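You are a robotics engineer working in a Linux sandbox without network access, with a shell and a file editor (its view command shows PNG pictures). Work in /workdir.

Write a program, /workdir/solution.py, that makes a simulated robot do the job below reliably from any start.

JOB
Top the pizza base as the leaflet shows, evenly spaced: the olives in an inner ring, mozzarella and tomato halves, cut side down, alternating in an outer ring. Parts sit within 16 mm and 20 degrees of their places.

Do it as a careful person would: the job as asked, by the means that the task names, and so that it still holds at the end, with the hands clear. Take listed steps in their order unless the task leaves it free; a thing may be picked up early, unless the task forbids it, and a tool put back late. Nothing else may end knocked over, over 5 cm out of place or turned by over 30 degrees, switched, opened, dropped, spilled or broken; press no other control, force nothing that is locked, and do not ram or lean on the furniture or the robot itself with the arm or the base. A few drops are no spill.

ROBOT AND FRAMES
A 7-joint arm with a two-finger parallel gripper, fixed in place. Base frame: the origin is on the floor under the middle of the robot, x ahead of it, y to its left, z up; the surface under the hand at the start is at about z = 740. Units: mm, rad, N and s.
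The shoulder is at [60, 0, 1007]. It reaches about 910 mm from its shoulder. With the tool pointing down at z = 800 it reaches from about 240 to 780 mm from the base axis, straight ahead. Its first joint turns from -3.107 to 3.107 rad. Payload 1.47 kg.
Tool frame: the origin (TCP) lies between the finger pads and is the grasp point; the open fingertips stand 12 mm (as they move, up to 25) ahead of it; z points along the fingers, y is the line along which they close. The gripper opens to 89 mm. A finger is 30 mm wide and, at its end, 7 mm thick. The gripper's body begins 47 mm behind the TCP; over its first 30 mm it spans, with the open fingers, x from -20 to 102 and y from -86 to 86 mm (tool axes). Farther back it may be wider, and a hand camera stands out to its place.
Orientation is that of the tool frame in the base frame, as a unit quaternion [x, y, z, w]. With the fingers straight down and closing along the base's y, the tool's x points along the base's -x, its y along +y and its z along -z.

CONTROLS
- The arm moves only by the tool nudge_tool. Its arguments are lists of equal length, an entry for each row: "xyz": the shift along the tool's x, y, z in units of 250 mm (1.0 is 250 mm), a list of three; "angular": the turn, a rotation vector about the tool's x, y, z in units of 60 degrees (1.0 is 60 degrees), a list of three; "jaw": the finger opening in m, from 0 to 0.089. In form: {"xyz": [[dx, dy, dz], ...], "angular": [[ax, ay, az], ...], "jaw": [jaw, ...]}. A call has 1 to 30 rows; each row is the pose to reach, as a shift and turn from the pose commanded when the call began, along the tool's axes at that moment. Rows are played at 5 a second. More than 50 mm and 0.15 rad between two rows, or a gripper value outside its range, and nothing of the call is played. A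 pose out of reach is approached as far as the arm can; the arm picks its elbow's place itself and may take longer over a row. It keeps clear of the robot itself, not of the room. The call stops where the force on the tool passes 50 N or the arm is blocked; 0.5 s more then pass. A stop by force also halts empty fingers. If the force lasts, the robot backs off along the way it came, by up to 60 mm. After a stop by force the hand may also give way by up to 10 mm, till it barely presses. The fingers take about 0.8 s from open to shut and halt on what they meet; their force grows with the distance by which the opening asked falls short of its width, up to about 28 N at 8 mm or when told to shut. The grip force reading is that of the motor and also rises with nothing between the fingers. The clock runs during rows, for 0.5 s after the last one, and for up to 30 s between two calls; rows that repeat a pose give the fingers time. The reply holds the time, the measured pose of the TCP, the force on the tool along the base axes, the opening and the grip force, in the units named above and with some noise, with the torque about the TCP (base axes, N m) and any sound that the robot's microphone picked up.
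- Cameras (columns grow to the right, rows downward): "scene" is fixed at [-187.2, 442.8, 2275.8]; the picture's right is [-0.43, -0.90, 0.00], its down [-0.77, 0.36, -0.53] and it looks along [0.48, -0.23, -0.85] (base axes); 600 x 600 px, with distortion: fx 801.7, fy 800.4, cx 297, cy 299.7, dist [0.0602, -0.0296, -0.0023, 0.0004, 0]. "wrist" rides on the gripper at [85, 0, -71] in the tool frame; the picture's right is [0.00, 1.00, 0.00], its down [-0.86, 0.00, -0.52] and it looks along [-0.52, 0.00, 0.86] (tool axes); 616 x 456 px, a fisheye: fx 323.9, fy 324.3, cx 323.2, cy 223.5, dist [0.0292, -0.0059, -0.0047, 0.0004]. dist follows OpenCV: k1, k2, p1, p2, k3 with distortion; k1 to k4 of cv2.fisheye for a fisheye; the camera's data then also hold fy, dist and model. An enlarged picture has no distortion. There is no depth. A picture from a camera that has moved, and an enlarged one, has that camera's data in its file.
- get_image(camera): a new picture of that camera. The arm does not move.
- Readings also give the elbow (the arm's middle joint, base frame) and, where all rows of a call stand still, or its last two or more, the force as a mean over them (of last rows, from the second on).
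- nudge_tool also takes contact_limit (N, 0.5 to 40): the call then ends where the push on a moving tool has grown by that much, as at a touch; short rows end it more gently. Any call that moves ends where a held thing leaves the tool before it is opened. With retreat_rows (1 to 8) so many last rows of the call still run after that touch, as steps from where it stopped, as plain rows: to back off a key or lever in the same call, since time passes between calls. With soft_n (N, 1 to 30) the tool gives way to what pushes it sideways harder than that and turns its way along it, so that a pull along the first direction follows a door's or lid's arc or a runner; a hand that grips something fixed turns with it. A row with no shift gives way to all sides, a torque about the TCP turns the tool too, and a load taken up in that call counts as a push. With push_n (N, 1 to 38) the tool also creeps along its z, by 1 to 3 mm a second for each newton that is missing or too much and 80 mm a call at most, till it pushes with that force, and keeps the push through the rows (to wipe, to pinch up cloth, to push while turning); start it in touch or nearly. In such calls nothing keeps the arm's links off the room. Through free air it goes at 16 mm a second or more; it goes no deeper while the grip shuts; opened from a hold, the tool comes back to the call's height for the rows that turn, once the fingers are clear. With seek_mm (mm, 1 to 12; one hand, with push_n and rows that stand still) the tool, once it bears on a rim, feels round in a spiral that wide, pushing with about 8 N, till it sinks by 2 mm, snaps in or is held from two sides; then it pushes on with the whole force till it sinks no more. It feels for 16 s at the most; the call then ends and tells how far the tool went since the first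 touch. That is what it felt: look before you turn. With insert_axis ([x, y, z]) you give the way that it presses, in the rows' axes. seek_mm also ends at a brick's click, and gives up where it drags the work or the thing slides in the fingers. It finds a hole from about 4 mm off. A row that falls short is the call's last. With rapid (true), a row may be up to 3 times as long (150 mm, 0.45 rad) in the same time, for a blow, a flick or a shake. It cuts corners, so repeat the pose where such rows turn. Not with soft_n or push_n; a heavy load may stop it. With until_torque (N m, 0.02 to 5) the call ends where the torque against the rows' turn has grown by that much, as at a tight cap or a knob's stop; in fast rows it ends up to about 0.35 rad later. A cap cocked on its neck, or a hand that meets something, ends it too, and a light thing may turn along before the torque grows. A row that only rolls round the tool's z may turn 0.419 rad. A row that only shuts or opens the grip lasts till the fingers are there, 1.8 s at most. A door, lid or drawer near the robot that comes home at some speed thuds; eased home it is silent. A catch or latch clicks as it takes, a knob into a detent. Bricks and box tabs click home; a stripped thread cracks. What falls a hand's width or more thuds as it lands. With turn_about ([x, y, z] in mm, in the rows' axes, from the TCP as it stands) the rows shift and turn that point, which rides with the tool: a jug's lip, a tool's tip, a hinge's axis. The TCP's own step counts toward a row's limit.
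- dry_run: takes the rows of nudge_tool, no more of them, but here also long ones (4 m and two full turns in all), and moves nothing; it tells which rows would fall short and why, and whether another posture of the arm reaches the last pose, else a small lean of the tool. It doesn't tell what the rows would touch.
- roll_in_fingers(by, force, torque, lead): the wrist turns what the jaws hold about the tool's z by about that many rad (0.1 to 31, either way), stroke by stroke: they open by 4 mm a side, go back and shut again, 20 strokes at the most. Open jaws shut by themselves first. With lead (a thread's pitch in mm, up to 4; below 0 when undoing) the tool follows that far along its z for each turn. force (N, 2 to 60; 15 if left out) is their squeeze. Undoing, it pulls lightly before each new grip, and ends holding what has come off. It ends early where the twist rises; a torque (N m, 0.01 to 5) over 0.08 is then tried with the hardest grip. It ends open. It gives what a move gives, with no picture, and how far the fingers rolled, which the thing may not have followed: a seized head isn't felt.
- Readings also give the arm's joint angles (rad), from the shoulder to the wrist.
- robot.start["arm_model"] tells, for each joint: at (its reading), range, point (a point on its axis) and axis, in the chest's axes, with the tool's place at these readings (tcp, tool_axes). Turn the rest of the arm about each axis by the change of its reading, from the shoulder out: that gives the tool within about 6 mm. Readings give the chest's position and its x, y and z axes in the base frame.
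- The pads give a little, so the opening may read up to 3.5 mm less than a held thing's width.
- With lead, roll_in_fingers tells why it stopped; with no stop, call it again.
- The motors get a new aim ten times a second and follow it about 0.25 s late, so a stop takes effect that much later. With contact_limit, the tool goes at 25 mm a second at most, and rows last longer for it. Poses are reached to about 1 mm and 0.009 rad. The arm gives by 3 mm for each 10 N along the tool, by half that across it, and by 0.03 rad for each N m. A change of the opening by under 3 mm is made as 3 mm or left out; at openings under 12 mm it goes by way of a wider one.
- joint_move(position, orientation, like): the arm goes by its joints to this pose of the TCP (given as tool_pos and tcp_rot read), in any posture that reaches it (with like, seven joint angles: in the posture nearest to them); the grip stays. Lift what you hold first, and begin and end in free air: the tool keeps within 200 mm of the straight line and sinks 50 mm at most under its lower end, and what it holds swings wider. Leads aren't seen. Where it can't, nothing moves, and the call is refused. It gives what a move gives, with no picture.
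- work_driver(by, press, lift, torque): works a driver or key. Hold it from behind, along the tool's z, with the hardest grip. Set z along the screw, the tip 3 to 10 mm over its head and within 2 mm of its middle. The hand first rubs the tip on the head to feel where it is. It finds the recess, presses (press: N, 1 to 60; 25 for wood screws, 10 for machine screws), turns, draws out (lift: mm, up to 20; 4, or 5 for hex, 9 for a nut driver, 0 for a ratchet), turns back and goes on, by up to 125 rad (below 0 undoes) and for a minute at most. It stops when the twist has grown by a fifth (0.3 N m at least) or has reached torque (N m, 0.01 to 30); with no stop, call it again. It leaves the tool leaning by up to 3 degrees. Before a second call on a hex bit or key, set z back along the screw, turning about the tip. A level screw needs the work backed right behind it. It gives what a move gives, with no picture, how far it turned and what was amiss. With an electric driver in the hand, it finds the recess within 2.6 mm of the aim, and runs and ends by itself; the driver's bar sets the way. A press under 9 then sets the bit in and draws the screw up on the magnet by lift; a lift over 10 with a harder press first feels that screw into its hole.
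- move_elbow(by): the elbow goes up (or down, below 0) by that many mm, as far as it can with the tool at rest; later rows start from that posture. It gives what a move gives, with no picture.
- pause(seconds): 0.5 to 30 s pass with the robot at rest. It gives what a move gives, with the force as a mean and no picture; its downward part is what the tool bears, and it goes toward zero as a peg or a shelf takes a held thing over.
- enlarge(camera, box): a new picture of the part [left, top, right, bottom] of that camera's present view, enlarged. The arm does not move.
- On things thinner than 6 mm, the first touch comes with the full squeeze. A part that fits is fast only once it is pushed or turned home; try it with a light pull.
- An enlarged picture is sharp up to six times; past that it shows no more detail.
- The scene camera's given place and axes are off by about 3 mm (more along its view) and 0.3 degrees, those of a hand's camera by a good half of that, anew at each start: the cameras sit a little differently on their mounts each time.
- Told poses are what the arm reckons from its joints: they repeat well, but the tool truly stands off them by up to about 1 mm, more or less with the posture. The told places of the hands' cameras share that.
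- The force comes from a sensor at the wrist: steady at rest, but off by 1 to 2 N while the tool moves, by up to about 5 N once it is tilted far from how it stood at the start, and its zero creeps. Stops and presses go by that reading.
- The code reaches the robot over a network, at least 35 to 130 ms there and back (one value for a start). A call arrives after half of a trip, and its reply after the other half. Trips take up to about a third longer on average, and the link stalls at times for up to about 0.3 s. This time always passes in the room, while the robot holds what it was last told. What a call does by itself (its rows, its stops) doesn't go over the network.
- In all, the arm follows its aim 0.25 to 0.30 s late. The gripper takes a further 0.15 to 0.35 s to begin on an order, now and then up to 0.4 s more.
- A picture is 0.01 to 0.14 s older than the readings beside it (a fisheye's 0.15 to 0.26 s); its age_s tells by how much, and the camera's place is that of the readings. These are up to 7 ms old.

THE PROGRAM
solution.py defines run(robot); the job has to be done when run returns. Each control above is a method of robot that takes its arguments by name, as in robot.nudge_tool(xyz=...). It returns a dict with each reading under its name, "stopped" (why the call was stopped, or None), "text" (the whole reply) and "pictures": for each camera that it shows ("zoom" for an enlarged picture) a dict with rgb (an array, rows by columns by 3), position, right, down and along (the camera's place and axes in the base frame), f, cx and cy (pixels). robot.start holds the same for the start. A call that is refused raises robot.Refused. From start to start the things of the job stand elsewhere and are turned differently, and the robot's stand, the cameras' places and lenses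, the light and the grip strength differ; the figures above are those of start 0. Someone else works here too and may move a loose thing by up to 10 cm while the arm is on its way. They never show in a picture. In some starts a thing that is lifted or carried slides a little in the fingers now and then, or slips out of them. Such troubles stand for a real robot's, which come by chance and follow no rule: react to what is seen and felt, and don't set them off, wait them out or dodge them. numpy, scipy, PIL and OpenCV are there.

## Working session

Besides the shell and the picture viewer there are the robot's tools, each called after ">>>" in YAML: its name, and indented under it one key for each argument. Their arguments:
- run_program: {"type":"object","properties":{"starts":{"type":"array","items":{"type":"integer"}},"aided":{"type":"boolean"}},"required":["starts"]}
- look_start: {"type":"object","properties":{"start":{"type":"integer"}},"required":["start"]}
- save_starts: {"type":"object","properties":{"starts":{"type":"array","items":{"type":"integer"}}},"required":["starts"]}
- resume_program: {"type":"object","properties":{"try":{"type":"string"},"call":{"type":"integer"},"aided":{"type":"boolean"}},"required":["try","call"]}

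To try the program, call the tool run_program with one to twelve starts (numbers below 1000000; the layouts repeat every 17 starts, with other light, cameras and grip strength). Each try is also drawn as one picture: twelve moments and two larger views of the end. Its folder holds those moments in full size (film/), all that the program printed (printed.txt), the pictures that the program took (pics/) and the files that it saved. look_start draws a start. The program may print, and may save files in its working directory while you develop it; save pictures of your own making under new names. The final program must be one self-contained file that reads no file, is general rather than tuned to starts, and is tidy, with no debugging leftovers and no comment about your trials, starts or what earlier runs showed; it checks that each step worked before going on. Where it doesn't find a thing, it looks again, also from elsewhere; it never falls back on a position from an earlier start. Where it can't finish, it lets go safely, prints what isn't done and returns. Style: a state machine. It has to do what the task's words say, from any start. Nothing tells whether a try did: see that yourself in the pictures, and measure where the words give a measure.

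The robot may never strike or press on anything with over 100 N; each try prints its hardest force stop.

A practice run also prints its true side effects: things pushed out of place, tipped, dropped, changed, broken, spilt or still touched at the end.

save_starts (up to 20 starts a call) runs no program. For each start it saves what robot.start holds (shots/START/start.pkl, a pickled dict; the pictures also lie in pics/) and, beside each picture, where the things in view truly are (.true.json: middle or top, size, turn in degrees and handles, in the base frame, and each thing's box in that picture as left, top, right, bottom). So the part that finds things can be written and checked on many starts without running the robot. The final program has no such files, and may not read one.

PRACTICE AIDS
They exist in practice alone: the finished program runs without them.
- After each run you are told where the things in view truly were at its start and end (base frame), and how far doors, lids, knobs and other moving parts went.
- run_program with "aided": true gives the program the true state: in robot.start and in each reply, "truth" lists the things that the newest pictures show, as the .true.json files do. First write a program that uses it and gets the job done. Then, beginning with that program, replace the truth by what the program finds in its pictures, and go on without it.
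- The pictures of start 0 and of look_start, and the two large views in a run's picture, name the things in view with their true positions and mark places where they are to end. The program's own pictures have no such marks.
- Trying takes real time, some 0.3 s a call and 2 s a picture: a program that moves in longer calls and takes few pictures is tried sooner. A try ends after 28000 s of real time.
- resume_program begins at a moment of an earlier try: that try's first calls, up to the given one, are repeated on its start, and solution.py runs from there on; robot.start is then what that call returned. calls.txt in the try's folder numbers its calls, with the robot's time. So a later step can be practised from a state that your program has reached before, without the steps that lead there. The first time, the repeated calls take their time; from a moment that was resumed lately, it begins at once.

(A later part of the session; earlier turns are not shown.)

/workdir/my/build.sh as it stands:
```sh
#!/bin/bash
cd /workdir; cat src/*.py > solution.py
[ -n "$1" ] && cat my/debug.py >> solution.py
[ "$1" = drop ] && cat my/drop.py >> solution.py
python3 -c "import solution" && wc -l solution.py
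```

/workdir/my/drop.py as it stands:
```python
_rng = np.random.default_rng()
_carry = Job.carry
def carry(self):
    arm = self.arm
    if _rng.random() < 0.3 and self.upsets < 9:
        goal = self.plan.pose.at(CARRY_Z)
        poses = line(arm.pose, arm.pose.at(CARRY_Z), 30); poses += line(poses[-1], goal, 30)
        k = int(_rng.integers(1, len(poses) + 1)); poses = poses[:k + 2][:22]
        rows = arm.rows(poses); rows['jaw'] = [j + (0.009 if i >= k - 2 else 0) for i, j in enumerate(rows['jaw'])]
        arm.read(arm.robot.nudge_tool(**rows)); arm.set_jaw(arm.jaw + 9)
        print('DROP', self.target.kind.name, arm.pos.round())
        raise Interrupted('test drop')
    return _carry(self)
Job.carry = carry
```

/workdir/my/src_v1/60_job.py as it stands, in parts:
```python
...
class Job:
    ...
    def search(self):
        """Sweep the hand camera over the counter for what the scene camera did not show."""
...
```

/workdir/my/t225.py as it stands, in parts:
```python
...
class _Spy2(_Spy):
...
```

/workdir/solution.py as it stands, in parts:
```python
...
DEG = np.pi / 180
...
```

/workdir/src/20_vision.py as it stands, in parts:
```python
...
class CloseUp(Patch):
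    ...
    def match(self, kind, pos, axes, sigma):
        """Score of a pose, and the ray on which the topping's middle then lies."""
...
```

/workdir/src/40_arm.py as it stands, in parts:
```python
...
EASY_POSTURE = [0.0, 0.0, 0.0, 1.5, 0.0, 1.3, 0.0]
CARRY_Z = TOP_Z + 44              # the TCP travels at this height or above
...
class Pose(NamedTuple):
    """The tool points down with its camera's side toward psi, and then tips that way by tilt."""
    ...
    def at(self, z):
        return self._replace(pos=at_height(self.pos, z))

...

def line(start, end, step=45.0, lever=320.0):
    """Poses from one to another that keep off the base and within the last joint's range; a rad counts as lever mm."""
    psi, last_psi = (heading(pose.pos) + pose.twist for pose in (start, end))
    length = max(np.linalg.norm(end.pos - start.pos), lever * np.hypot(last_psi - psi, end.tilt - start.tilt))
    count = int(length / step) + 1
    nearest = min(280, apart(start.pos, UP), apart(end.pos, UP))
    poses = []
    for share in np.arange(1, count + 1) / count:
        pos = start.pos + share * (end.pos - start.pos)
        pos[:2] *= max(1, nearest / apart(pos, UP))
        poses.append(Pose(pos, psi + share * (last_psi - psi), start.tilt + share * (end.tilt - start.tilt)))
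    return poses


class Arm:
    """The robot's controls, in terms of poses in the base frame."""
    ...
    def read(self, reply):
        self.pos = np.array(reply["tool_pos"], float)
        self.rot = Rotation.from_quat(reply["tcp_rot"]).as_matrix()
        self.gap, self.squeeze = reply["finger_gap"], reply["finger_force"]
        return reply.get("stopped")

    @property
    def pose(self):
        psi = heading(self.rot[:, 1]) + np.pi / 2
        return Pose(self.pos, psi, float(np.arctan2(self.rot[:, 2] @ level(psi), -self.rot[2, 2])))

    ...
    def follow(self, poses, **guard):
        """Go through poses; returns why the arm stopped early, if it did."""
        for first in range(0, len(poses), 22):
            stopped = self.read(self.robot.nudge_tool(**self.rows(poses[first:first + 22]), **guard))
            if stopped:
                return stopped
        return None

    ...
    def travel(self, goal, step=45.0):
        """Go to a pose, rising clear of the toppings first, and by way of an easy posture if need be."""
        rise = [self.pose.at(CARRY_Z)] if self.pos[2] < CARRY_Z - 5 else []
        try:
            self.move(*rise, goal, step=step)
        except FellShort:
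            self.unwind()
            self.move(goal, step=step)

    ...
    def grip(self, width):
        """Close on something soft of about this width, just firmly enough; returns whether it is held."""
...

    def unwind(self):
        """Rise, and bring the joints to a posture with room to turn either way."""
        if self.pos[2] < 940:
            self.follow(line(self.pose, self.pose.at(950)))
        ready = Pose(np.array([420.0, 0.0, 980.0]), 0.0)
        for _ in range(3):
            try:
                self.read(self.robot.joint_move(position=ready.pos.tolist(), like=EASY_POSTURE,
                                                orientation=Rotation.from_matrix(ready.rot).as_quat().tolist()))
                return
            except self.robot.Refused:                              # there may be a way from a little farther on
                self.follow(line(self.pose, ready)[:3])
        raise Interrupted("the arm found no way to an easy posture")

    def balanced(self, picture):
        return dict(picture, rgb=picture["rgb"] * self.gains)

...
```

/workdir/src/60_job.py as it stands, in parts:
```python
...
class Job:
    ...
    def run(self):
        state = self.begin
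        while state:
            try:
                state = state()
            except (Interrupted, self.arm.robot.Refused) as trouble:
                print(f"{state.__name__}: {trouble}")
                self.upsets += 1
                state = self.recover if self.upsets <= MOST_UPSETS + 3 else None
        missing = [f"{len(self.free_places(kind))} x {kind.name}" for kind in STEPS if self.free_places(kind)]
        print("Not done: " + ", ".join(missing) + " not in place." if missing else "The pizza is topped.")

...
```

```bash
cd /workdir; python3 - <<'E'
import re,glob,ast
rows=[]
for f in sorted(glob.glob('runs/0[12]*/printed.txt')):
    L=open(f).read().split('\n'); cur=None
    for i,l in enumerate(L):
        m=re.match(r'    plan ([\d.]+) grip ([\d.]+) psi (-?\d+) tilt (-?\d+) .* stretch (\d+) -> \[(.*)\] psi (-?\d+) tilt (-?\d+)',l)
        if m: cur=dict(run=f[5:17],psi=int(m[3]),tilt=int(m[4]),st=int(m[5]),to=m[6].split(),psi2=int(m[7]),tilt2=int(m[8]),q=[],ev=[]); rows.append(cur)
        m=re.search(r"errs .* q (\[.*\])",l)
        if m and cur: cur['q'].append(ast.literal_eval(m[1]))
        if cur and re.match(r'(pick|carry|put_down): ',l) and 'slipp' not in l and 'left the' not in l: cur['ev'].append(l[:45])
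print(len(rows))
for r in sorted(rows,key=lambda r:r['st']):
    if r['st']<300 or r['ev'] or any(q[5]<0 for q in r['q']):
        print(r['run'][:3]+r['run'][-3:],'st',r['st'],'psi',r['psi'],'tilt',r['tilt'],'->',r['psi2'],r['tilt2'],[ (round(q[0],1),round(q[4],1),round(q[5],1),round(q[6],1)) for q in r['q']],r['ev'])
E
```

```text
831
027115 st 183 psi 1 tilt 39 -> 90 2 [(-1.2, 2.7, 0.3, -1.8)] ['carry: test drop']
021106 st 198 psi -4 tilt 39 -> 90 2 [(2.8, 1.0, -1.1, -0.5)] ['carry: the arm fell short of its goal']
027109 st 208 psi 164 tilt -38 -> 90 63 [(-0.2, -1.8, 0.5, -0.7), (-0.2, 0.9, 1.5, -2.8)] []
0111/p st 211 psi 30 tilt 0 -> 60 0 [(-0.1, 0.0, 0.4, -0.6)] ['carry: the pizza has moved']
0111/p st 211 psi -17 tilt 0 -> -30 0 [(-0.3, 0.1, 0.4, 0.2), (-0.3, -0.1, 1.0, 0.5)] []
021128 st 211 psi 5 tilt 39 -> 90 2 [(-1.1, 2.6, 0.2, -1.6), (-0.5, 0.3, 0.7, -1.8)] []
0111/p st 212 psi 30 tilt 0 -> 60 0 [(-0.1, 0.0, 0.4, -0.6)] ['carry: the pizza has moved']
0111/p st 213 psi 30 tilt 0 -> 60 0 [(-0.1, 0.0, 0.4, -0.6)] ['carry: the pizza has moved']
0111/p st 214 psi 60 tilt 0 -> 60 0 [(0.1, -0.0, 0.4, -1.1)] ['carry: the pizza has moved']
0111/p st 214 psi 51 tilt 0 -> 60 0 [(-0.0, -0.0, 0.4, -0.9)] ['carry: the pizza has moved']
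0111/p st 216 psi 0 tilt 0 -> 60 0 [(-0.2, 0.1, 0.4, -0.1)] ['carry: the pizza has moved']
0111/p st 216 psi -4 tilt 0 -> 60 0 [(-0.3, 0.1, 0.4, -0.1)] ['carry: the pizza has moved']
0111/p st 216 psi -11 tilt 0 -> 60 0 [(-0.3, 0.1, 0.4, 0.1)] ['carry: the pizza has moved']
0111/p st 217 psi 0 tilt 0 -> 60 0 [(-0.3, 0.1, 0.4, -0.1)] ['carry: the pizza has moved']
0111/p st 217 psi 0 tilt 0 -> 60 0 [(-0.2, 0.1, 0.4, -0.1)] ['carry: the pizza has moved']
0111/p st 217 psi 15 tilt 0 -> 60 0 [(-0.2, 0.0, 0.4, -0.3)] ['carry: the pizza has moved']
0111/p st 217 psi 0 tilt 0 -> 60 0 [(-0.2, 0.1, 0.4, -0.1)] ['carry: the pizza has moved']
0111/p st 217 psi 41 tilt 0 -> 60 0 [(-0.0, -0.0, 0.4, -0.8)] ['carry: the pizza has moved']
0111/p st 218 psi 30 tilt 0 -> 60 0 [(-0.6, 0.2, 0.4, -0.7)] ['carry: the pizza has moved']
0119/p st 222 psi 0 tilt 0 -> -30 0 [(-0.7, 0.4, 0.5, -0.2), (-0.6, -0.4, 1.0, 0.6)] []
025107 st 225 psi 4 tilt 0 -> 0 0 [(-0.1, 0.0, 0.4, -0.1), (-0.2, 0.0, 0.9, -0.3)] []
025107 st 225 psi 30 tilt 0 -> 30 0 [(-0.4, 0.1, 0.4, -0.6)] ['carry: test drop']
0119/p st 226 psi -25 tilt 0 -> -30 0 [(-0.8, 0.3, 0.4, 0.2), (-0.9, -0.3, 0.8, 0.7)] []
025107 st 226 psi 8 tilt 0 -> 0 0 [(-0.5, 0.2, 0.4, -0.3)] ['carry: test drop']
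027115 st 226 psi -45 tilt 0 -> -60 0 [(-0.6, 0.3, 0.4, 0.7), (-0.5, -0.4, 1.0, 1.1)] []
022110 st 229 psi -45 tilt 0 -> -60 0 [(-0.8, 0.4, 0.5, 0.6), (-0.5, -0.5, 1.1, 1.4)] []
027109 st 230 psi 45 tilt 0 -> 60 0 [(-0.4, 0.1, 0.4, -0.9), (-0.4, -0.1, 0.7, -1.0)] []
027138 st 230 psi 45 tilt 0 -> 60 0 [(0.1, -0.0, 0.4, -0.8), (-0.1, 0.1, 1.0, -1.3)] []
021128 st 231 psi -45 tilt 0 -> -60 0 [(-0.8, 0.4, 0.4, 0.6), (-0.5, -0.5, 1.1, 1.3)] []
021103 st 232 psi 45 tilt 0 -> 60 0 [(-0.8, 0.3, 0.4, -1.0), (-0.6, -0.5, 1.1, -0.9)] []
021128 st 232 psi 45 tilt 0 -> 60 0 [(-1.8, -1.2, 0.9, 0.1), (-0.9, -1.0, 1.3, -0.7)] []
021121 st 233 psi -44 tilt 0 -> -60 0 [(-0.1, 0.0, 0.4, 0.7), (-0.1, -0.0, 1.0, 1.0)] []
027109 st 236 psi -54 tilt 0 -> -47 0 [(-1.0, 0.2, 0.4, 0.5), (-0.8, -0.4, 0.8, 1.1)] []
027109 st 236 psi -45 tilt 0 -> -60 0 [(-1.4, 0.6, 0.5, 0.1), (-2.3, 0.6, 0.9, 0.4)] []
0192/p st 237 psi 19 tilt 0 -> 30 0 [(1.5, 1.3, 1.1, -1.5), (0.8, 1.1, 1.4, -1.1)] []
021121 st 238 psi -30 tilt 0 -> -60 0 [(-1.9, -1.5, 1.5, 1.3), (-1.5, -1.4, 1.5, 1.6)] []
021106 st 241 psi -45 tilt 0 -> -60 0 [(0.2, -0.1, 0.4, 0.6), (0.1, 0.1, 0.8, 0.7)] []
027138 st 241 psi -60 tilt 0 -> -60 0 [(-0.9, 0.1, 0.4, 0.7), (-0.4, -0.4, 1.0, 1.2)] []
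021121 st 243 psi 30 tilt 13 -> 90 -33 [(-1.3, -1.6, 1.1, 0.8)] []
021121 st 244 psi 6 tilt 39 -> 90 2 [(-1.7, -2.2, 0.2, 2.7), (-2.1, -1.0, 1.1, -1.0)] []
0192/p st 246 psi 2 tilt 39 -> 90 -3 [(-1.4, 0.7, -0.4, 0.3), (0.4, -0.4, 0.7, -1.5)] []
025117 st 247 psi -2 tilt 0 -> -12 0 [(-0.5, 0.0, 0.4, -0.3)] ['carry: test drop']
025117 st 249 psi -15 tilt 0 -> -18 0 [(-1.3, 0.2, 0.4, -0.3), (-0.6, -0.6, 1.1, 0.5)] []
027108 st 249 psi 14 tilt 26 -> 90 -8 [(-1.8, 0.7, -0.2, -0.2)] ['carry: test drop']
025117 st 252 psi 29 tilt 0 -> 49 0 [(-0.0, -0.0, 0.4, -0.9), (0.1, 0.1, 0.9, -0.9)] []
027138 st 252 psi 0 tilt 39 -> 90 2 [(-1.4, 0.8, -0.4, 0.3)] ['carry: test drop']
027108 st 253 psi -6 tilt 0 -> -8 0 [(-1.4, 0.2, 0.4, -0.4), (-1.2, -0.4, 0.8, 0.2)] []
027138 st 256 psi -86 tilt -38 -> -90 63 [(0.0, 1.1, 0.8, 0.6), (0.3, -0.8, 1.8, 3.0)] []
0111/p st 259 psi -177 tilt -38 -> 90 63 [(0.1, -1.8, 0.5, -0.8), (-0.4, 0.8, 1.5, -2.8)] []
021103 st 260 psi -177 tilt -38 -> 90 63 [(-0.4, -1.9, 0.7, -0.9), (-0.7, 0.8, 1.4, -2.8)] []
025107 st 260 psi -176 tilt -38 -> 90 63 [(0.3, -1.9, 0.5, -0.8), (-0.2, 0.9, 1.5, -2.8)] []
027138 st 261 psi -22 tilt 0 -> -60 0 [(0.1, 0.1, 0.7, 0.8)] []
027138 st 261 psi 68 tilt 0 -> 60 0 [(-1.3, -0.4, 0.5, -0.5), (-1.2, -0.6, 0.8, -0.7)] []
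027102 st 275 psi -58 tilt 0 -> -58 0 [(-0.9, -0.0, 0.5, 1.0)] ['carry: test drop']
0190/p st 276 psi 13 tilt 0 -> 18 0 [(-1.6, 0.8, 0.6, -0.8), (-2.6, 0.8, 1.3, -0.6)] []
027102 st 277 psi -60 tilt 0 -> -63 0 [(-0.5, -0.0, 0.4, 1.0)] ['carry: test drop']
027102 st 277 psi 10 tilt 0 -> 18 0 [(-0.5, -0.0, 0.4, -0.2), (-0.1, -0.3, 1.1, -0.1)] []
021106 st 278 psi -38 tilt 0 -> -60 0 [(-0.2, -0.0, 0.5, 0.9), (-0.2, -0.2, 1.0, 1.1)] []
027108 st 279 psi 60 tilt 0 -> 60 0 [(-1.2, -0.5, 0.5, -0.4), (-1.3, -0.6, 0.9, -0.8)] []
022113 st 282 psi 45 tilt 0 -> 60 0 [(-1.0, -0.1, 0.4, -0.7), (-0.5, -0.6, 1.2, -0.9)] []
027109 st 282 psi 25 tilt 0 -> 48 0 [(0.0, 0.0, 0.5, -0.5), (-0.1, 0.1, 0.8, -1.2)] []
022113 st 283 psi 45 tilt 0 -> 60 0 [(-2.0, 0.1, 0.5, -0.9)] ['carry: test drop']
025116 st 283 psi -45 tilt 0 -> -60 0 [(-0.1, 0.0, 0.4, 0.8), (-0.0, -0.0, 1.1, 1.0)] []
0110/p st 284 psi 21 tilt 0 -> 18 0 [(-1.0, -0.1, 0.5, -0.3), (-0.8, -0.4, 0.8, -0.0)] []
0110/p st 284 psi 44 tilt 0 -> 18 0 [(-2.4, 0.1, 0.5, -0.9), (-2.7, 0.5, 1.2, -0.5)] []
025117 st 285 psi 60 tilt 0 -> 60 0 [(-1.6, 0.3, 0.5, -0.9), (-0.7, -0.6, 1.1, -0.9)] []
021106 st 286 psi -8 tilt 39 -> 90 -3 [(0.3, -1.6, 0.6, 2.4), (0.8, -0.8, 0.9, -1.2)] []
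025105 st 287 psi -59 tilt 0 -> -60 0 [(-0.6, -0.0, 0.4, 0.8)] ['carry: test drop']
025107 st 287 psi 85 tilt -38 -> 90 63 [(-0.3, -0.8, 1.0, -0.4), (-0.2, 0.9, 1.5, -2.8)] []
025113 st 288 psi 60 tilt 0 -> -53 0 [(-0.5, -0.0, 0.5, -1.1), (-0.2, -0.2, 0.8, 1.1)] []
025116 st 288 psi -145 tilt -13 -> 90 63 [(-0.2, 0.5, 0.3, 1.9), (-0.9, -2.6, -1.2, 0.6)] []
027138 st 288 psi 74 tilt -38 -> 90 63 [(-0.2, -0.8, 0.9, -0.5), (-0.3, 0.8, 1.6, -2.9)] []
021121 st 292 psi -79 tilt -38 -> 90 63 [(-0.3, 0.8, 0.9, 0.5), (1.1, -0.0, 1.0, -2.0)] []
027138 st 296 psi -19 tilt 0 -> 90 63 [(-0.5, -0.0, 0.5, 0.4), (0.2, 1.0, 1.6, -2.9)] []
022112 st 299 psi -4 tilt 0 -> 60 0 [(-1.4, 0.9, 0.7, -0.3), (-2.2, 0.5, 0.8, -1.5)] []
022113 st 299 psi 101 tilt -38 -> 90 63 [(-0.7, -1.2, 1.1, -0.5), (-0.8, 0.8, 1.3, -2.7)] []
022112 st 313 psi 75 tilt 0 -> 60 0 [(-2.0, 0.1, 0.5, -0.9)] ['carry: test drop']
027138 st 323 psi 0 tilt -13 -> 90 33 [(-0.1, -0.1, 0.8, -0.2)] ['carry: test drop']
027138 st 329 psi -90 tilt -38 -> 90 63 [(-2.1, -0.6, 1.0, 1.4)] ['carry: test drop']
025116 st 332 psi -33 tilt 0 -> -60 0 [(-1.4, 1.6, 1.7, -0.1), (-2.3, 1.5, 1.7, 0.1)] ['put_down: something is in the way']
022110 st 345 psi 0 tilt 0 -> -60 0 [(-1.5, 0.6, 0.6, 0.1)] ['carry: test drop']
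025117 st 364 psi -149 tilt -13 -> 90 63 [(-0.3, 0.3, 0.4, 2.1), (-0.9, -2.6, -1.5, 0.4)] []
027138 st 369 psi 15 tilt -13 -> -90 33 [(0.2, -0.0, 0.8, 0.1)] ['carry: test drop']
022113 st 380 psi 15 tilt 39 -> 90 -8 [(-0.9, -0.3, -0.2, -0.3)] []
025107 st 384 psi 34 tilt 0 -> 0 0 [(-1.8, 0.6, 0.7, -0.7)] ['carry: test drop']
025116 st 387 psi -86 tilt -38 -> 90 63 [(-0.8, 0.5, 1.0, 0.6)] ['carry: test drop']
025116 st 389 psi -7 tilt 0 -> -60 0 [(-0.1, -0.4, 0.6, 1.0)] ['carry: test drop']
025117 st 407 psi -15 tilt 0 -> -60 0 [(-0.8, -1.3, 1.4, 1.5)] ['carry: test drop']
0111/p st 409 psi 90 tilt 0 -> 60 0 [(-0.5, -0.6, 0.8, -0.7)] ['carry: the pizza has moved']
0111/p st 410 psi 74 tilt 0 -> 60 0 [(-0.1, -0.3, 0.7, -0.6)] ['carry: the pizza has moved']
0111/p st 410 psi 81 tilt 0 -> 60 0 [(-0.1, -0.3, 0.7, -0.8)] ['carry: the pizza has moved']
027138 st 418 psi 30 tilt 0 -> 0 0 [(-0.1, -0.3, 0.7, 0.2)] ['carry: test drop']
027115 st 425 psi -73 tilt 0 -> -79 0 [(-0.4, -0.1, 0.7, 1.2)] ['carry: test drop']
027109 st 427 psi 2 tilt 13 -> 90 -38 [(-2.1, 0.7, 0.5, -0.3)] ['carry: test drop']
027108 st 430 psi 3 tilt 0 -> 0 0 [(-2.0, 0.8, 0.9, -0.4)] ['carry: test drop']
022113 st 432 psi 75 tilt 0 -> 60 0 [(0.0, -0.5, 0.7, -0.3)] ['carry: test drop']
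022110 st 449 psi -1 tilt 0 -> -30 0 [(-0.2, -0.6, 0.8, 1.0)] ['carry: test drop']
022114 st 453 psi 105 tilt 0 -> 81 0 [(-0.6, -0.7, 0.9, -1.1)] ['carry: test drop']
025105 st 461 psi -7 tilt 0 -> -60 0 [(-0.1, -0.4, 0.8, 0.8)] ['carry: test drop']
025107 st 465 psi 12 tilt 0 -> 0 0 [(-1.8, 0.9, 1.0, -0.3)] ['carry: test drop']
027108 st 466 psi 15 tilt 0 -> 0 0 [(-0.2, -0.5, 0.8, 0.5)] ['carry: test drop']
027138 st 467 psi 32 tilt 0 -> 0 0 [(0.1, -0.2, 0.7, -0.0)] ['carry: test drop']
027115 st 468 psi 9 tilt 0 -> -11 0 [(-0.6, -0.4, 0.8, 0.1)] ['carry: test drop']
027138 st 468 psi 90 tilt -13 -> 90 33 [(0.1, -0.4, 0.9, -0.9)] ['carry: test drop']
022113 st 477 psi 32 tilt 0 -> 30 0 [(-0.7, -0.5, 0.8, -0.3)] ['carry: test drop']
0112/p st 489 psi 2 tilt 0 -> -30 0 [(0.5, -0.0, 0.8, 0.5)] ['carry: the pizza has moved']
027109 st 489 psi 10 tilt 0 -> -30 0 [(0.3, -0.1, 0.8, 0.4)] ['carry: test drop']
027138 st 491 psi 27 tilt 0 -> 0 0 [(-0.2, -0.6, 0.9, 0.4)] ['carry: test drop']
022116 st 493 psi 4 tilt 0 -> 0 0 [(0.2, -0.1, 0.8, 0.3), (-0.0, -0.0, 0.9, 0.1)] ['put_down: something is in the way']
022114 st 494 psi -24 tilt 0 -> 90 0 [(-0.3, 0.1, 0.8, -0.1)] ['carry: test drop']
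022116 st 497 psi 15 tilt 0 -> 0 0 [(0.2, -0.1, 0.8, 0.2), (-0.0, -0.0, 0.9, 0.1)] ['put_down: something is in the way']
022116 st 500 psi 14 tilt 0 -> 0 0 [(0.2, -0.1, 0.8, 0.2), (-0.0, -0.0, 0.9, 0.1)] ['put_down: something is in the way']
022116 st 501 psi 17 tilt 0 -> 0 0 [(0.2, -0.1, 0.8, 0.1), (-0.0, -0.0, 0.9, 0.1)] ['put_down: something is in the way']
022116 st 502 psi 19 tilt 0 -> 0 0 [(0.2, -0.1, 0.8, 0.1), (-0.0, -0.0, 0.9, 0.1)] ['put_down: something is in the way']
022116 st 505 psi 15 tilt 0 -> 0 0 [(0.2, -0.1, 0.8, 0.2), (-0.0, -0.0, 0.9, 0.1)] ['put_down: something is in the way']
022116 st 507 psi 21 tilt 0 -> 0 0 [(0.2, -0.1, 0.8, 0.1), (-0.0, -0.0, 0.9, 0.1)] ['put_down: something is in the way']
022116 st 509 psi 20 tilt 0 -> 0 0 [(0.2, -0.1, 0.8, 0.1), (-0.0, -0.0, 0.9, 0.0)] ['put_down: something is in the way']
022116 st 512 psi 18 tilt 0 -> 0 0 [(0.2, -0.1, 0.8, 0.1), (-0.0, -0.0, 0.9, 0.1)] ['put_down: something is in the way']
022116 st 512 psi 12 tilt 0 -> 0 0 [(0.2, -0.1, 0.8, 0.2), (-0.0, -0.0, 0.9, 0.1)] ['put_down: something is in the way']
025118 st 512 psi -7 tilt 0 -> -30 0 [(0.1, -0.2, 0.8, 0.6)] ['carry: test drop']
025118 st 512 psi 68 tilt 0 -> 30 0 [(0.2, -0.2, 0.8, -0.7)] ['carry: test drop']
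022116 st 513 psi 15 tilt 0 -> 0 0 [(0.2, -0.1, 0.8, 0.2), (-0.0, -0.0, 0.9, 0.1)] ['put_down: something is in the way']
022116 st 513 psi 15 tilt 0 -> 0 0 [(0.2, -0.1, 0.8, 0.2), (0.0, -0.0, 0.9, 0.0)] ['put_down: something is in the way']
022116 st 514 psi 18 tilt 0 -> 0 0 [(-0.0, -0.4, 0.9, 0.3), (-0.3, -0.3, 0.9, 0.2)] ['put_down: something is in the way']
0112/p st 517 psi 0 tilt 0 -> -120 0 [(-0.6, -0.1, 0.8, -0.5)] ['carry: the pizza has moved']
027109 st 517 psi -87 tilt 0 -> 90 0 [(-0.5, 0.1, 0.8, 0.9)] ['carry: test drop']
022112 st 518 psi 75 tilt 0 -> 102 0 [(-0.5, -0.6, 1.0, -0.8)] ['carry: test drop']
025107 st 518 psi -90 tilt 0 -> 90 0 [(-0.3, 0.2, 0.8, 0.9)] ['carry: test drop']
0111/p st 519 psi -24 tilt 0 -> -90 0 [(-0.5, 0.0, 0.8, -0.1)] ['carry: the pizza has moved']
025113 st 519 psi -62 tilt 0 -> -27 0 [(0.3, 0.1, 0.9, 1.1)] ['carry: test drop']
0112/p st 520 psi 0 tilt 0 -> -120 0 [(-0.4, 0.1, 0.8, -0.6)] ['carry: the pizza has moved']
027102 st 524 psi -90 tilt 0 -> 78 0 [(-0.0, 0.3, 0.9, 1.1)] ['carry: test drop']
022114 st 527 psi 44 tilt 0 -> 30 0 [(-0.9, -0.4, 0.9, -1.1)] ['carry: test drop']
027108 st 531 psi 15 tilt 0 -> 35 0 [(-2.3, 0.7, 1.0, -0.5)] ['carry: test drop']
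022116 st 534 psi 7 tilt 0 -> -30 0 [(0.8, 0.4, 0.9, 0.1)] ['carry: test drop']
022117 st 535 psi 0 tilt 0 -> 24 0 [(0.3, 0.1, 0.9, 0.3)] ['carry: test drop']
027115 st 536 psi -17 tilt 0 -> -54 0 [(-0.2, -0.5, 1.0, 0.9)] ['carry: test drop']
022113 st 541 psi -90 tilt 0 -> -30 0 [(-0.2, 0.3, 0.9, 1.0)] ['carry: test drop']
025117 st 541 psi 47 tilt 0 -> 25 0 [(-0.1, -0.3, 0.9, -0.4)] ['carry: test drop']
027102 st 543 psi -23 tilt 0 -> 78 0 [(-0.2, 0.2, 0.9, -0.1)] ['carry: test drop']
027109 st 543 psi -81 tilt 0 -> 90 43 [(0.5, 0.2, 0.9, 1.6)] ['carry: test drop']
022112 st 544 psi -24 tilt 0 -> 30 0 [(-0.5, 0.1, 0.9, -0.2)] ['carry: test drop']
022112 st 544 psi -26 tilt 0 -> 30 0 [(-0.3, 0.3, 0.9, -0.3)] ['carry: test drop']
022117 st 544 psi -24 tilt 0 -> 90 0 [(-0.8, -0.2, 0.9, -0.1)] ['carry: test drop']
025117 st 544 psi -24 tilt 0 -> 90 0 [(-0.5, 0.1, 0.9, -0.2)] ['carry: test drop']
022113 st 550 psi 15 tilt 13 -> 90 -33 [(-0.3, -0.0, 0.7, -0.4)] ['carry: test drop']
025117 st 551 psi -15 tilt 0 -> 8 0 [(0.5, 0.2, 0.9, 0.5)] ['carry: test drop']
025113 st 553 psi -18 tilt 0 -> 30 0 [(-0.2, 0.1, 0.9, -0.0), (-0.2, -0.1, 0.9, -0.5)] ['put_down: something is in the way']
027109 st 553 psi -4 tilt 0 -> -41 0 [(0.4, 0.1, 0.9, 0.4)] ['carry: test drop']
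027109 st 553 psi -17 tilt 0 -> -51 0 [(0.4, 0.1, 0.9, 0.6)] ['carry: test drop']
022110 st 555 psi 43 tilt 0 -> 30 0 [(-0.8, -0.2, 0.9, -1.2)] ['carry: test drop']
025113 st 556 psi 0 tilt 0 -> 0 0 [(0.3, -0.3, 0.9, 0.7)] ['carry: test drop']
022110 st 559 psi 0 tilt 0 -> 10 0 [(0.0, -0.4, 1.0, 0.5)] ['carry: test drop']
027102 st 560 psi -1 tilt 0 -> 78 0 [(0.2, 0.1, 0.9, 0.1)] ['carry: test drop']
027115 st 561 psi 19 tilt 0 -> 25 0 [(-0.2, -0.1, 0.9, -0.5)] ['carry: test drop']
022113 st 562 psi -23 tilt 0 -> -30 0 [(-0.4, 0.1, 0.9, -0.2)] ['carry: test drop']
025107 st 563 psi -69 tilt 0 -> -29 0 [(-0.1, 0.4, 1.0, 0.5)] ['carry: test drop']
025113 st 566 psi -24 tilt 0 -> -30 0 [(-0.4, 0.1, 0.9, -0.1)] ['carry: test drop']
022112 st 567 psi -69 tilt 0 -> -30 0 [(-0.1, 0.4, 1.0, 0.5)] ['carry: test drop']
027102 st 567 psi 26 tilt 0 -> -144 0 [(0.1, 0.0, 0.9, -0.3)] ['carry: test drop']
027102 st 570 psi 44 tilt 0 -> 18 0 [(-0.6, -0.1, 1.0, -1.2)] ['carry: test drop']
022110 st 572 psi -15 tilt 0 -> 8 0 [(-0.0, -0.6, 1.1, 1.0)] ['carry: test drop']
022114 st 573 psi 45 tilt 0 -> -55 0 [(-2.3, 0.6, 1.1, -0.7)] ['carry: test drop']
027109 st 578 psi 90 tilt 0 -> 63 0 [(-0.1, -0.8, 1.2, -0.8)] ['carry: test drop']
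022117 st 580 psi 60 tilt 0 -> 27 0 [(0.3, -0.2, 1.0, -0.5)] ['carry: test drop']
025117 st 580 psi 60 tilt 0 -> 30 0 [(0.3, -0.1, 1.0, -0.5)] ['carry: test drop']
027115 st 582 psi 60 tilt 0 -> 1 0 [(-0.0, -0.2, 1.0, -0.8)] ['carry: test drop']
025107 st 583 psi 45 tilt 0 -> 30 0 [(-0.8, -0.2, 1.0, -1.3)] ['carry: test drop']
027108 st 583 psi 55 tilt 0 -> -4 0 [(-0.2, -0.5, 1.1, -0.6)] ['carry: test drop']
022112 st 584 psi 43 tilt 0 -> 30 0 [(-0.8, -0.2, 1.0, -1.3)] ['carry: test drop']
027109 st 584 psi 44 tilt 0 -> 30 0 [(-0.6, 0.1, 1.0, -1.5)] ['carry: test drop']
025105 st 588 psi -90 tilt 0 -> -30 0 [(-0.3, 0.3, 1.0, 0.9)] ['carry: test drop']
022116 st 589 psi 30 tilt 0 -> -7 0 [(0.1, -0.1, 1.0, -0.2)] ['carry: test drop']
027108 st 591 psi 48 tilt 0 -> -12 0 [(-0.2, -0.6, 1.1, -0.3)] ['carry: test drop']
022117 st 592 psi 60 tilt 0 -> 0 0 [(0.1, -0.2, 1.0, -0.7)] ['carry: test drop']
025107 st 592 psi 91 tilt 0 -> 52 0 [(-0.3, -0.9, 1.2, -1.0)] ['carry: test drop']
025107 st 592 psi 81 tilt 0 -> 46 0 [(0.1, -0.2, 1.0, -1.1)] ['carry: test drop']
022112 st 593 psi 60 tilt 0 -> 0 0 [(0.1, -0.2, 1.0, -0.7)] ['carry: test drop']
027115 st 594 psi -51 tilt 0 -> -50 0 [(0.0, -0.3, 1.1, 1.3)] ['carry: test drop']
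022113 st 596 psi 45 tilt 0 -> 30 0 [(-0.7, -0.2, 1.0, -1.3)] ['carry: test drop']
022113 st 600 psi 30 tilt 0 -> -13 0 [(0.0, -0.4, 1.1, -0.0)] ['carry: test drop']
022117 st 600 psi -3 tilt 0 -> 30 0 [(-0.4, 0.2, 1.1, -0.6)] ['carry: test drop']
025113 st 600 psi 92 tilt 0 -> 12 0 [(0.1, -0.3, 1.1, -1.2)] ['carry: test drop']
022116 st 602 psi -15 tilt 0 -> -49 0 [(0.3, 0.0, 1.1, 0.6)] ['carry: test drop']
025105 st 604 psi 45 tilt 9 -> -15 9 [(-0.1, -0.2, 0.9, -0.6)] ['carry: test drop']
025105 st 604 psi 45 tilt 9 -> -17 9 [(0.0, -0.1, 0.9, -0.6)] ['carry: test drop']
0103/p st 606 psi -69 tilt 9 -> -30 9 [(-0.3, 0.2, 0.9, 0.6), (0.0, 0.0, 0.6, 0.4)] ['put_down: something is in the way']
025113 st 606 psi 6 tilt 18 -> 8 18 [(0.3, -0.2, 0.7, 0.4)] ['carry: test drop']
025117 st 607 psi 50 tilt 0 -> 15 0 [(-0.0, -0.5, 1.1, -0.3)] ['carry: test drop']
022110 st 608 psi 60 tilt 0 -> 0 0 [(0.2, -0.2, 1.1, -0.6)] ['carry: test drop']
025105 st 611 psi 0 tilt 9 -> 3 9 [(0.3, 0.0, 0.9, 0.2)] ['carry: test drop']
022116 st 612 psi -3 tilt 9 -> -30 9 [(-0.5, 0.1, 0.9, -0.5)] ['carry: test drop']
022116 st 613 psi 45 tilt 9 -> -17 9 [(0.0, -0.2, 1.0, -0.5)] ['carry: test drop']
022110 st 614 psi 30 tilt 9 -> -27 9 [(0.3, -0.2, 0.9, 0.0)] ['carry: test drop']
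025118 st 614 psi -24 tilt 0 -> -30 0 [(-0.6, 0.1, 1.1, -0.2)] ['carry: test drop']
027102 st 616 psi 23 tilt 0 -> 31 0 [(0.3, -0.1, 1.1, 0.0)] ['carry: test drop']
027108 st 616 psi 44 tilt 0 -> 30 0 [(-1.0, -0.5, 1.2, -1.3)] ['carry: test drop']
025113 st 617 psi 14 tilt 0 -> 2 0 [(0.3, -0.1, 1.1, 0.2)] ['carry: test drop']
022113 st 620 psi 15 tilt 18 -> 24 18 [(0.5, 0.0, 0.8, 0.2)] ['carry: test drop']
025113 st 620 psi -3 tilt 0 -> 30 0 [(-0.4, 0.1, 1.1, -0.4)] ['carry: test drop']
025116 st 620 psi -16 tilt 18 -> -15 18 [(0.5, -0.1, 0.9, 0.7)] ['carry: test drop']
025116 st 622 psi 30 tilt 9 -> -2 9 [(0.0, -0.4, 1.0, -0.1)] ['carry: test drop']
025116 st 623 psi 60 tilt 0 -> 30 0 [(0.2, -0.3, 1.2, -0.5)] ['carry: test drop']
027109 st 623 psi 60 tilt 0 -> 10 0 [(0.3, -0.1, 1.2, -0.6)] ['carry: test drop']
022117 st 626 psi 90 tilt 0 -> 36 0 [(0.1, -0.7, 1.3, -0.9)] ['carry: test drop']
027102 st 626 psi 53 tilt 9 -> 15 9 [(0.2, -0.6, 1.1, -0.2)] ['carry: test drop']
022117 st 628 psi -116 tilt 0 -> -30 0 [(-0.4, 0.6, 1.2, 1.2)] ['carry: test drop']
025116 st 632 psi -25 tilt 9 -> 0 9 [(-0.5, 0.2, 1.0, -0.2)] ['carry: test drop']
```

```bash
cd /workdir; python3 - <<'E'
def sub(f,a,b):
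    s=open(f).read(); assert s.count(a)==1,(f,a,s.count(a)); open(f,'w').write(s.replace(a,b))
f='src/40_arm.py'
s=open(f).read()
a=s.index('    def unwind(self):'); b=s.index('    def balanced(self')
s=s[:a]+'''    def swing(self, goal):
        """Go by the joints to a pose, in an easy posture; returns whether there was a way."""
        try:
            self.read(self.robot.joint_move(position=goal.pos.tolist(), like=EASY_POSTURE,
                                            orientation=Rotation.from_matrix(goal.rot).as_quat().tolist()))
        except self.robot.Refused:
            return False
        return True

    def unwind(self):
        """Rise and, if there is a way, bring the joints to a posture with room to turn either way."""
        if self.pos[2] < 940:
            self.follow(line(self.pose, self.pose.at(950)))
        if self.pos[2] > CARRY_Z + 45 and not self.swing(READY):
            self.swing(STRAIGHT_WRIST)
            self.swing(READY)

'''+s[b:]
open(f,'w').write(s)
sub(f,'''def line(start, end, step=45.0, lever=320.0):
''','''READY = Pose(np.array([420.0, 0.0, 980.0]), 0.0)
STRAIGHT_WRIST = Pose(np.array([560.0, 0.0, 1080.0]), 0.0, 60 * DEG)    # halfway from a wrist that is bent backward


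def line(start, end, step=45.0, lever=320.0):
''')
sub(f,'''        self.gap, self.squeeze = reply["finger_gap"], reply["finger_force"]
''','''        self.gap, self.squeeze = reply["finger_gap"], reply["finger_force"]
        self.bent_back = reply["joint angles"][5] < -0.3            # a wrist like that soon runs out of room
''')
sub(f,'''        rise = [self.pose.at(CARRY_Z)] if self.pos[2] < CARRY_Z - 5 else []
        try:
''','''        if self.bent_back:
            self.unwind()
        rise = [self.pose.at(CARRY_Z)] if self.pos[2] < CARRY_Z - 5 else []
        try:
''')
f='src/60_job.py'
sub(f,'''                self.upsets += 1
''','''                if isinstance(trouble, FellShort) and state in (self.pick, self.carry):
                    self.failures.append(self.plan.grip.pose)
                self.upsets += 1
''')
E
my/build.sh dbg; cat my/t225.py >> solution.py; cat >> solution.py <<'E'
def run(robot):
    global _spy, _t0
    _t0 = _time.time(); _spy = _Spy2(robot)
    arm = Arm(_spy); arm.jaw = 23.0
    arm.unwind(); print('holding', arm.holding, arm.squeeze)
    print('\n' * 2500)
E
python3 -c "import solution"
```

```text
1391 solution.py
```

>>> resume_program:
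  try: "032_start225"
  call: 589

```text
start 225: the program ran to its end; ended at 884 s after 6 calls; force stops 0; side effects: topping tomato2 is still touched; picture: runs/034_start225/film.png
truly, at the start (base frame, mm): pizza base middle [605.0, -70.0, 764.0], turned -90.0 degrees; black olive middle [577.0, -289.0, 767.0], turned -90.0 degrees; black olive middle [573.0, -348.0, 767.0], turned -23.0 degrees; black olive middle [577.0, -409.0, 767.0], turned 44.0 degrees; black olive middle [633.0, -291.0, 767.0], turned 111.0 degrees; black olive middle [637.0, -352.0, 767.0], turned 178.0 degrees; black olive middle [634.0, -409.0, 767.0], turned -115.0 degrees; mozzarella ball middle [655.0, 270.0, 769.0], turned -90.0 degrees; mozzarella ball middle [651.0, 212.0, 769.0], turned -23.0 degrees; mozzarella ball middle [655.0, 151.0, 769.0], turned 44.0 degrees; mozzarella ball middle [711.0, 269.0, 769.0], turned 111.0 degrees; mozzarella ball middle [715.0, 208.0, 769.0], turned 178.0 degrees; mozzarella ball middle [711.0, 151.0, 769.0], turned -115.0 degrees; cherry tomato half middle [431.0, 262.0, 756.0], turned -166.0 degrees; cherry tomato half middle [475.0, 196.0, 768.0], turned -90.0 degrees; cherry tomato half middle [430.0, 121.0, 756.0], turned -49.0 degrees
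truly, at the end (base frame, mm): pizza base middle [605.0, -70.0, 764.0], turned -90.0 degrees; black olive middle [607.0, -112.0, 774.0], turned -90.0 degrees; black olive middle [607.0, -31.0, 774.0], turned 90.0 degrees; black olive middle [644.0, -51.0, 774.0], turned 30.0 degrees; black olive middle [569.0, -51.0, 774.0], turned 150.0 degrees; black olive middle [571.0, -93.0, 774.0], turned -150.0 degrees; black olive middle [642.0, -93.0, 774.0], turned -30.0 degrees; mozzarella ball middle [651.0, 5.0, 776.0], turned -114.0 degrees; mozzarella ball middle [650.0, -146.0, 776.0], turned -63.0 degrees; mozzarella ball middle [695.0, -72.0, 776.0], turned 8.0 degrees; mozzarella ball middle [563.0, -148.0, 776.0], turned 57.0 degrees; mozzarella ball middle [562.0, 6.0, 776.0], turned 124.0 degrees; mozzarella ball middle [518.0, -72.0, 776.0], turned -174.0 degrees; cherry tomato half middle [605.0, -159.0, 775.0], turned -72.0 degrees; cherry tomato half middle [529.0, -115.0, 775.0], turned -141.0 degrees; cherry tomato half middle [374.0, 34.0, 874.0], turned 33.0 degrees
```

```bash
cd /workdir; grep -v '^$' $(ls -d runs/*_start225 | tail -1)/printed.txt | cut -c1-220
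```

```text
         pause 0 [375.1, 33.1, 831.8] q [2.042, -1.653, -1.302, 2.47, 1.707, -1.651, -3.058] elbow [237.9, -238.1, 997.1]
         nudge_tool 3 [374.3, 34.9, 891.1] q [2.072, -1.518, -1.168, 2.389, 1.895, -1.655, -3.063] elbow [241.9, -233.2, 1043.0]
    REFUSED joint_move it found no way there; nothing moved q [2.072, -1.518, -1.168, 2.389, 1.895, -1.655, -3.063] pos [374.3, 34.9, 891.1]
    REFUSED joint_move it found no way there; nothing moved q [2.072, -1.518, -1.168, 2.389, 1.895, -1.655, -3.063] pos [374.3, 34.9, 891.1]
    REFUSED joint_move it found no way there; nothing moved q [2.072, -1.518, -1.168, 2.389, 1.895, -1.655, -3.063] pos [374.3, 34.9, 891.1]
holding True 6.1
```

```bash
cd /workdir; ls; ls my | head -80; wc -l src/*; cat my/build.sh; cat my/t225.py
```

```text
my
pics
runs
shots
solution.py
src
start0
a.png
b.png
base.py
board.png
build.sh
cast_scene.png
cast_wrist.png
check.py
coarse.pkl
debug.py
drop.py
exp_jaw.py
exp_look.py
final_v1.py
final_v2.py
fits.pkl
jawstat.py
last_drop.py
leaf.py
load.py
m.py
m0.png
m1.png
m2.png
mk_fits.py
mont.py
moz_res.pkl
pre.pkl
pre2.pkl
prof.py
prof2.py
replay.py
src_v1
sum.sh
t225.py
t9.py
t_116.py
t_board.py
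t_board2.py
t_cast.py
t_cast2.py
t_coarse.py
t_fit.py
t_fit2.py
t_fit3.py
t_fit4.py
t_ghost.py
t_glare.py
t_moz.py
t_plan.py
t_pre.py
t_pre2.py
t_prof.py
t_pz.py
t_pz2.py
t_pz3.py
t_rev.py
t_sig.py
t_sig2.py
t_spot.py
t_spot2.py
t_still.py
t_time.py
t_tom.py
t_tom2.py
t_yaw.py
trip.pkl
trip.py
v1.py
v_fit.py
v_last.py
v_moz.py
v_pre.py
  147 src/10_model.py
  309 src/20_vision.py
  145 src/30_scene.py
  220 src/40_arm.py
  193 src/50_plan.py
  325 src/60_job.py
 1339 total
#!/bin/bash
cd /workdir; cat src/*.py > solution.py
[ -n "$1" ] && cat my/debug.py >> solution.py
[ "$1" = drop ] && cat my/drop.py >> solution.py
python3 -c "import solution" && wc -l solution.py
_move = Arm.move
def move(self, *goals, step=45.0):
    try:
        _move(self, *goals, step=step)
    except Interrupted as e:
        g = goals[-1]; p = self.pose
        print('    MOVE', e, 'goal', g.pos.round(), round(g.psi / DEG), round(g.tilt / DEG), 'at', p.pos.round(), round(p.psi / DEG), round(p.tilt / DEG), 'q', _spy.q, '|', _spy.last['text'][:400].replace('\n', ' | '))
        raise
Arm.move = move
class _Spy2(_Spy):
    def __getattr__(s, name):
        f = _Spy.__getattr__(s, name)
        def call(**kw):
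            try: r = f(**kw)
            except s.Refused as e:
                print('    REFUSED', name, e, 'q', s.q, 'pos', s.last['tool_pos']); raise
            if 'tool_pos' in r:
                s.last = r
                if name != 'enlarge': print('        ', name, len(kw.get('jaw', [])), r['tool_pos'], 'q', r['joint angles'], 'elbow', r['elbow'])
            return r
        return call
def run(robot):
    global _spy, _t0
    _t0 = _time.time(); _spy = _Spy2(robot)
    print([(j['range']) for j in robot.start['arm_model']['joints']] if 'arm_model' in robot.start and 'joints' in robot.start['arm_model'] else robot.start.get('arm_model'))
    job = Job(_spy)
    job.pizza = Pizza(np.array([605., -70, SAUCE_Z]), -np.pi / 2)
    job.board = Board(np.array([609.2, -72.8, BOARD_Z]), np.array([0.99997, 0.00735, 0]), 159., 438.3)
    job.step = TOMATO
    job.placed = {(k, i): Part(k, job.pizza.place(k, i)[0] + 10 * UP) for k in STEPS for i in range(6) if (k, i) != (TOMATO, 1)}
    job.target = Part(TOMATO, np.array([431., 122, 768]))
    state = job.inspect
    try:
        while state not in (job.choose, job.review, None): state = state()
    except Interrupted as e: print('INTERRUPTED', e)
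    print('\n' * 2500)
```

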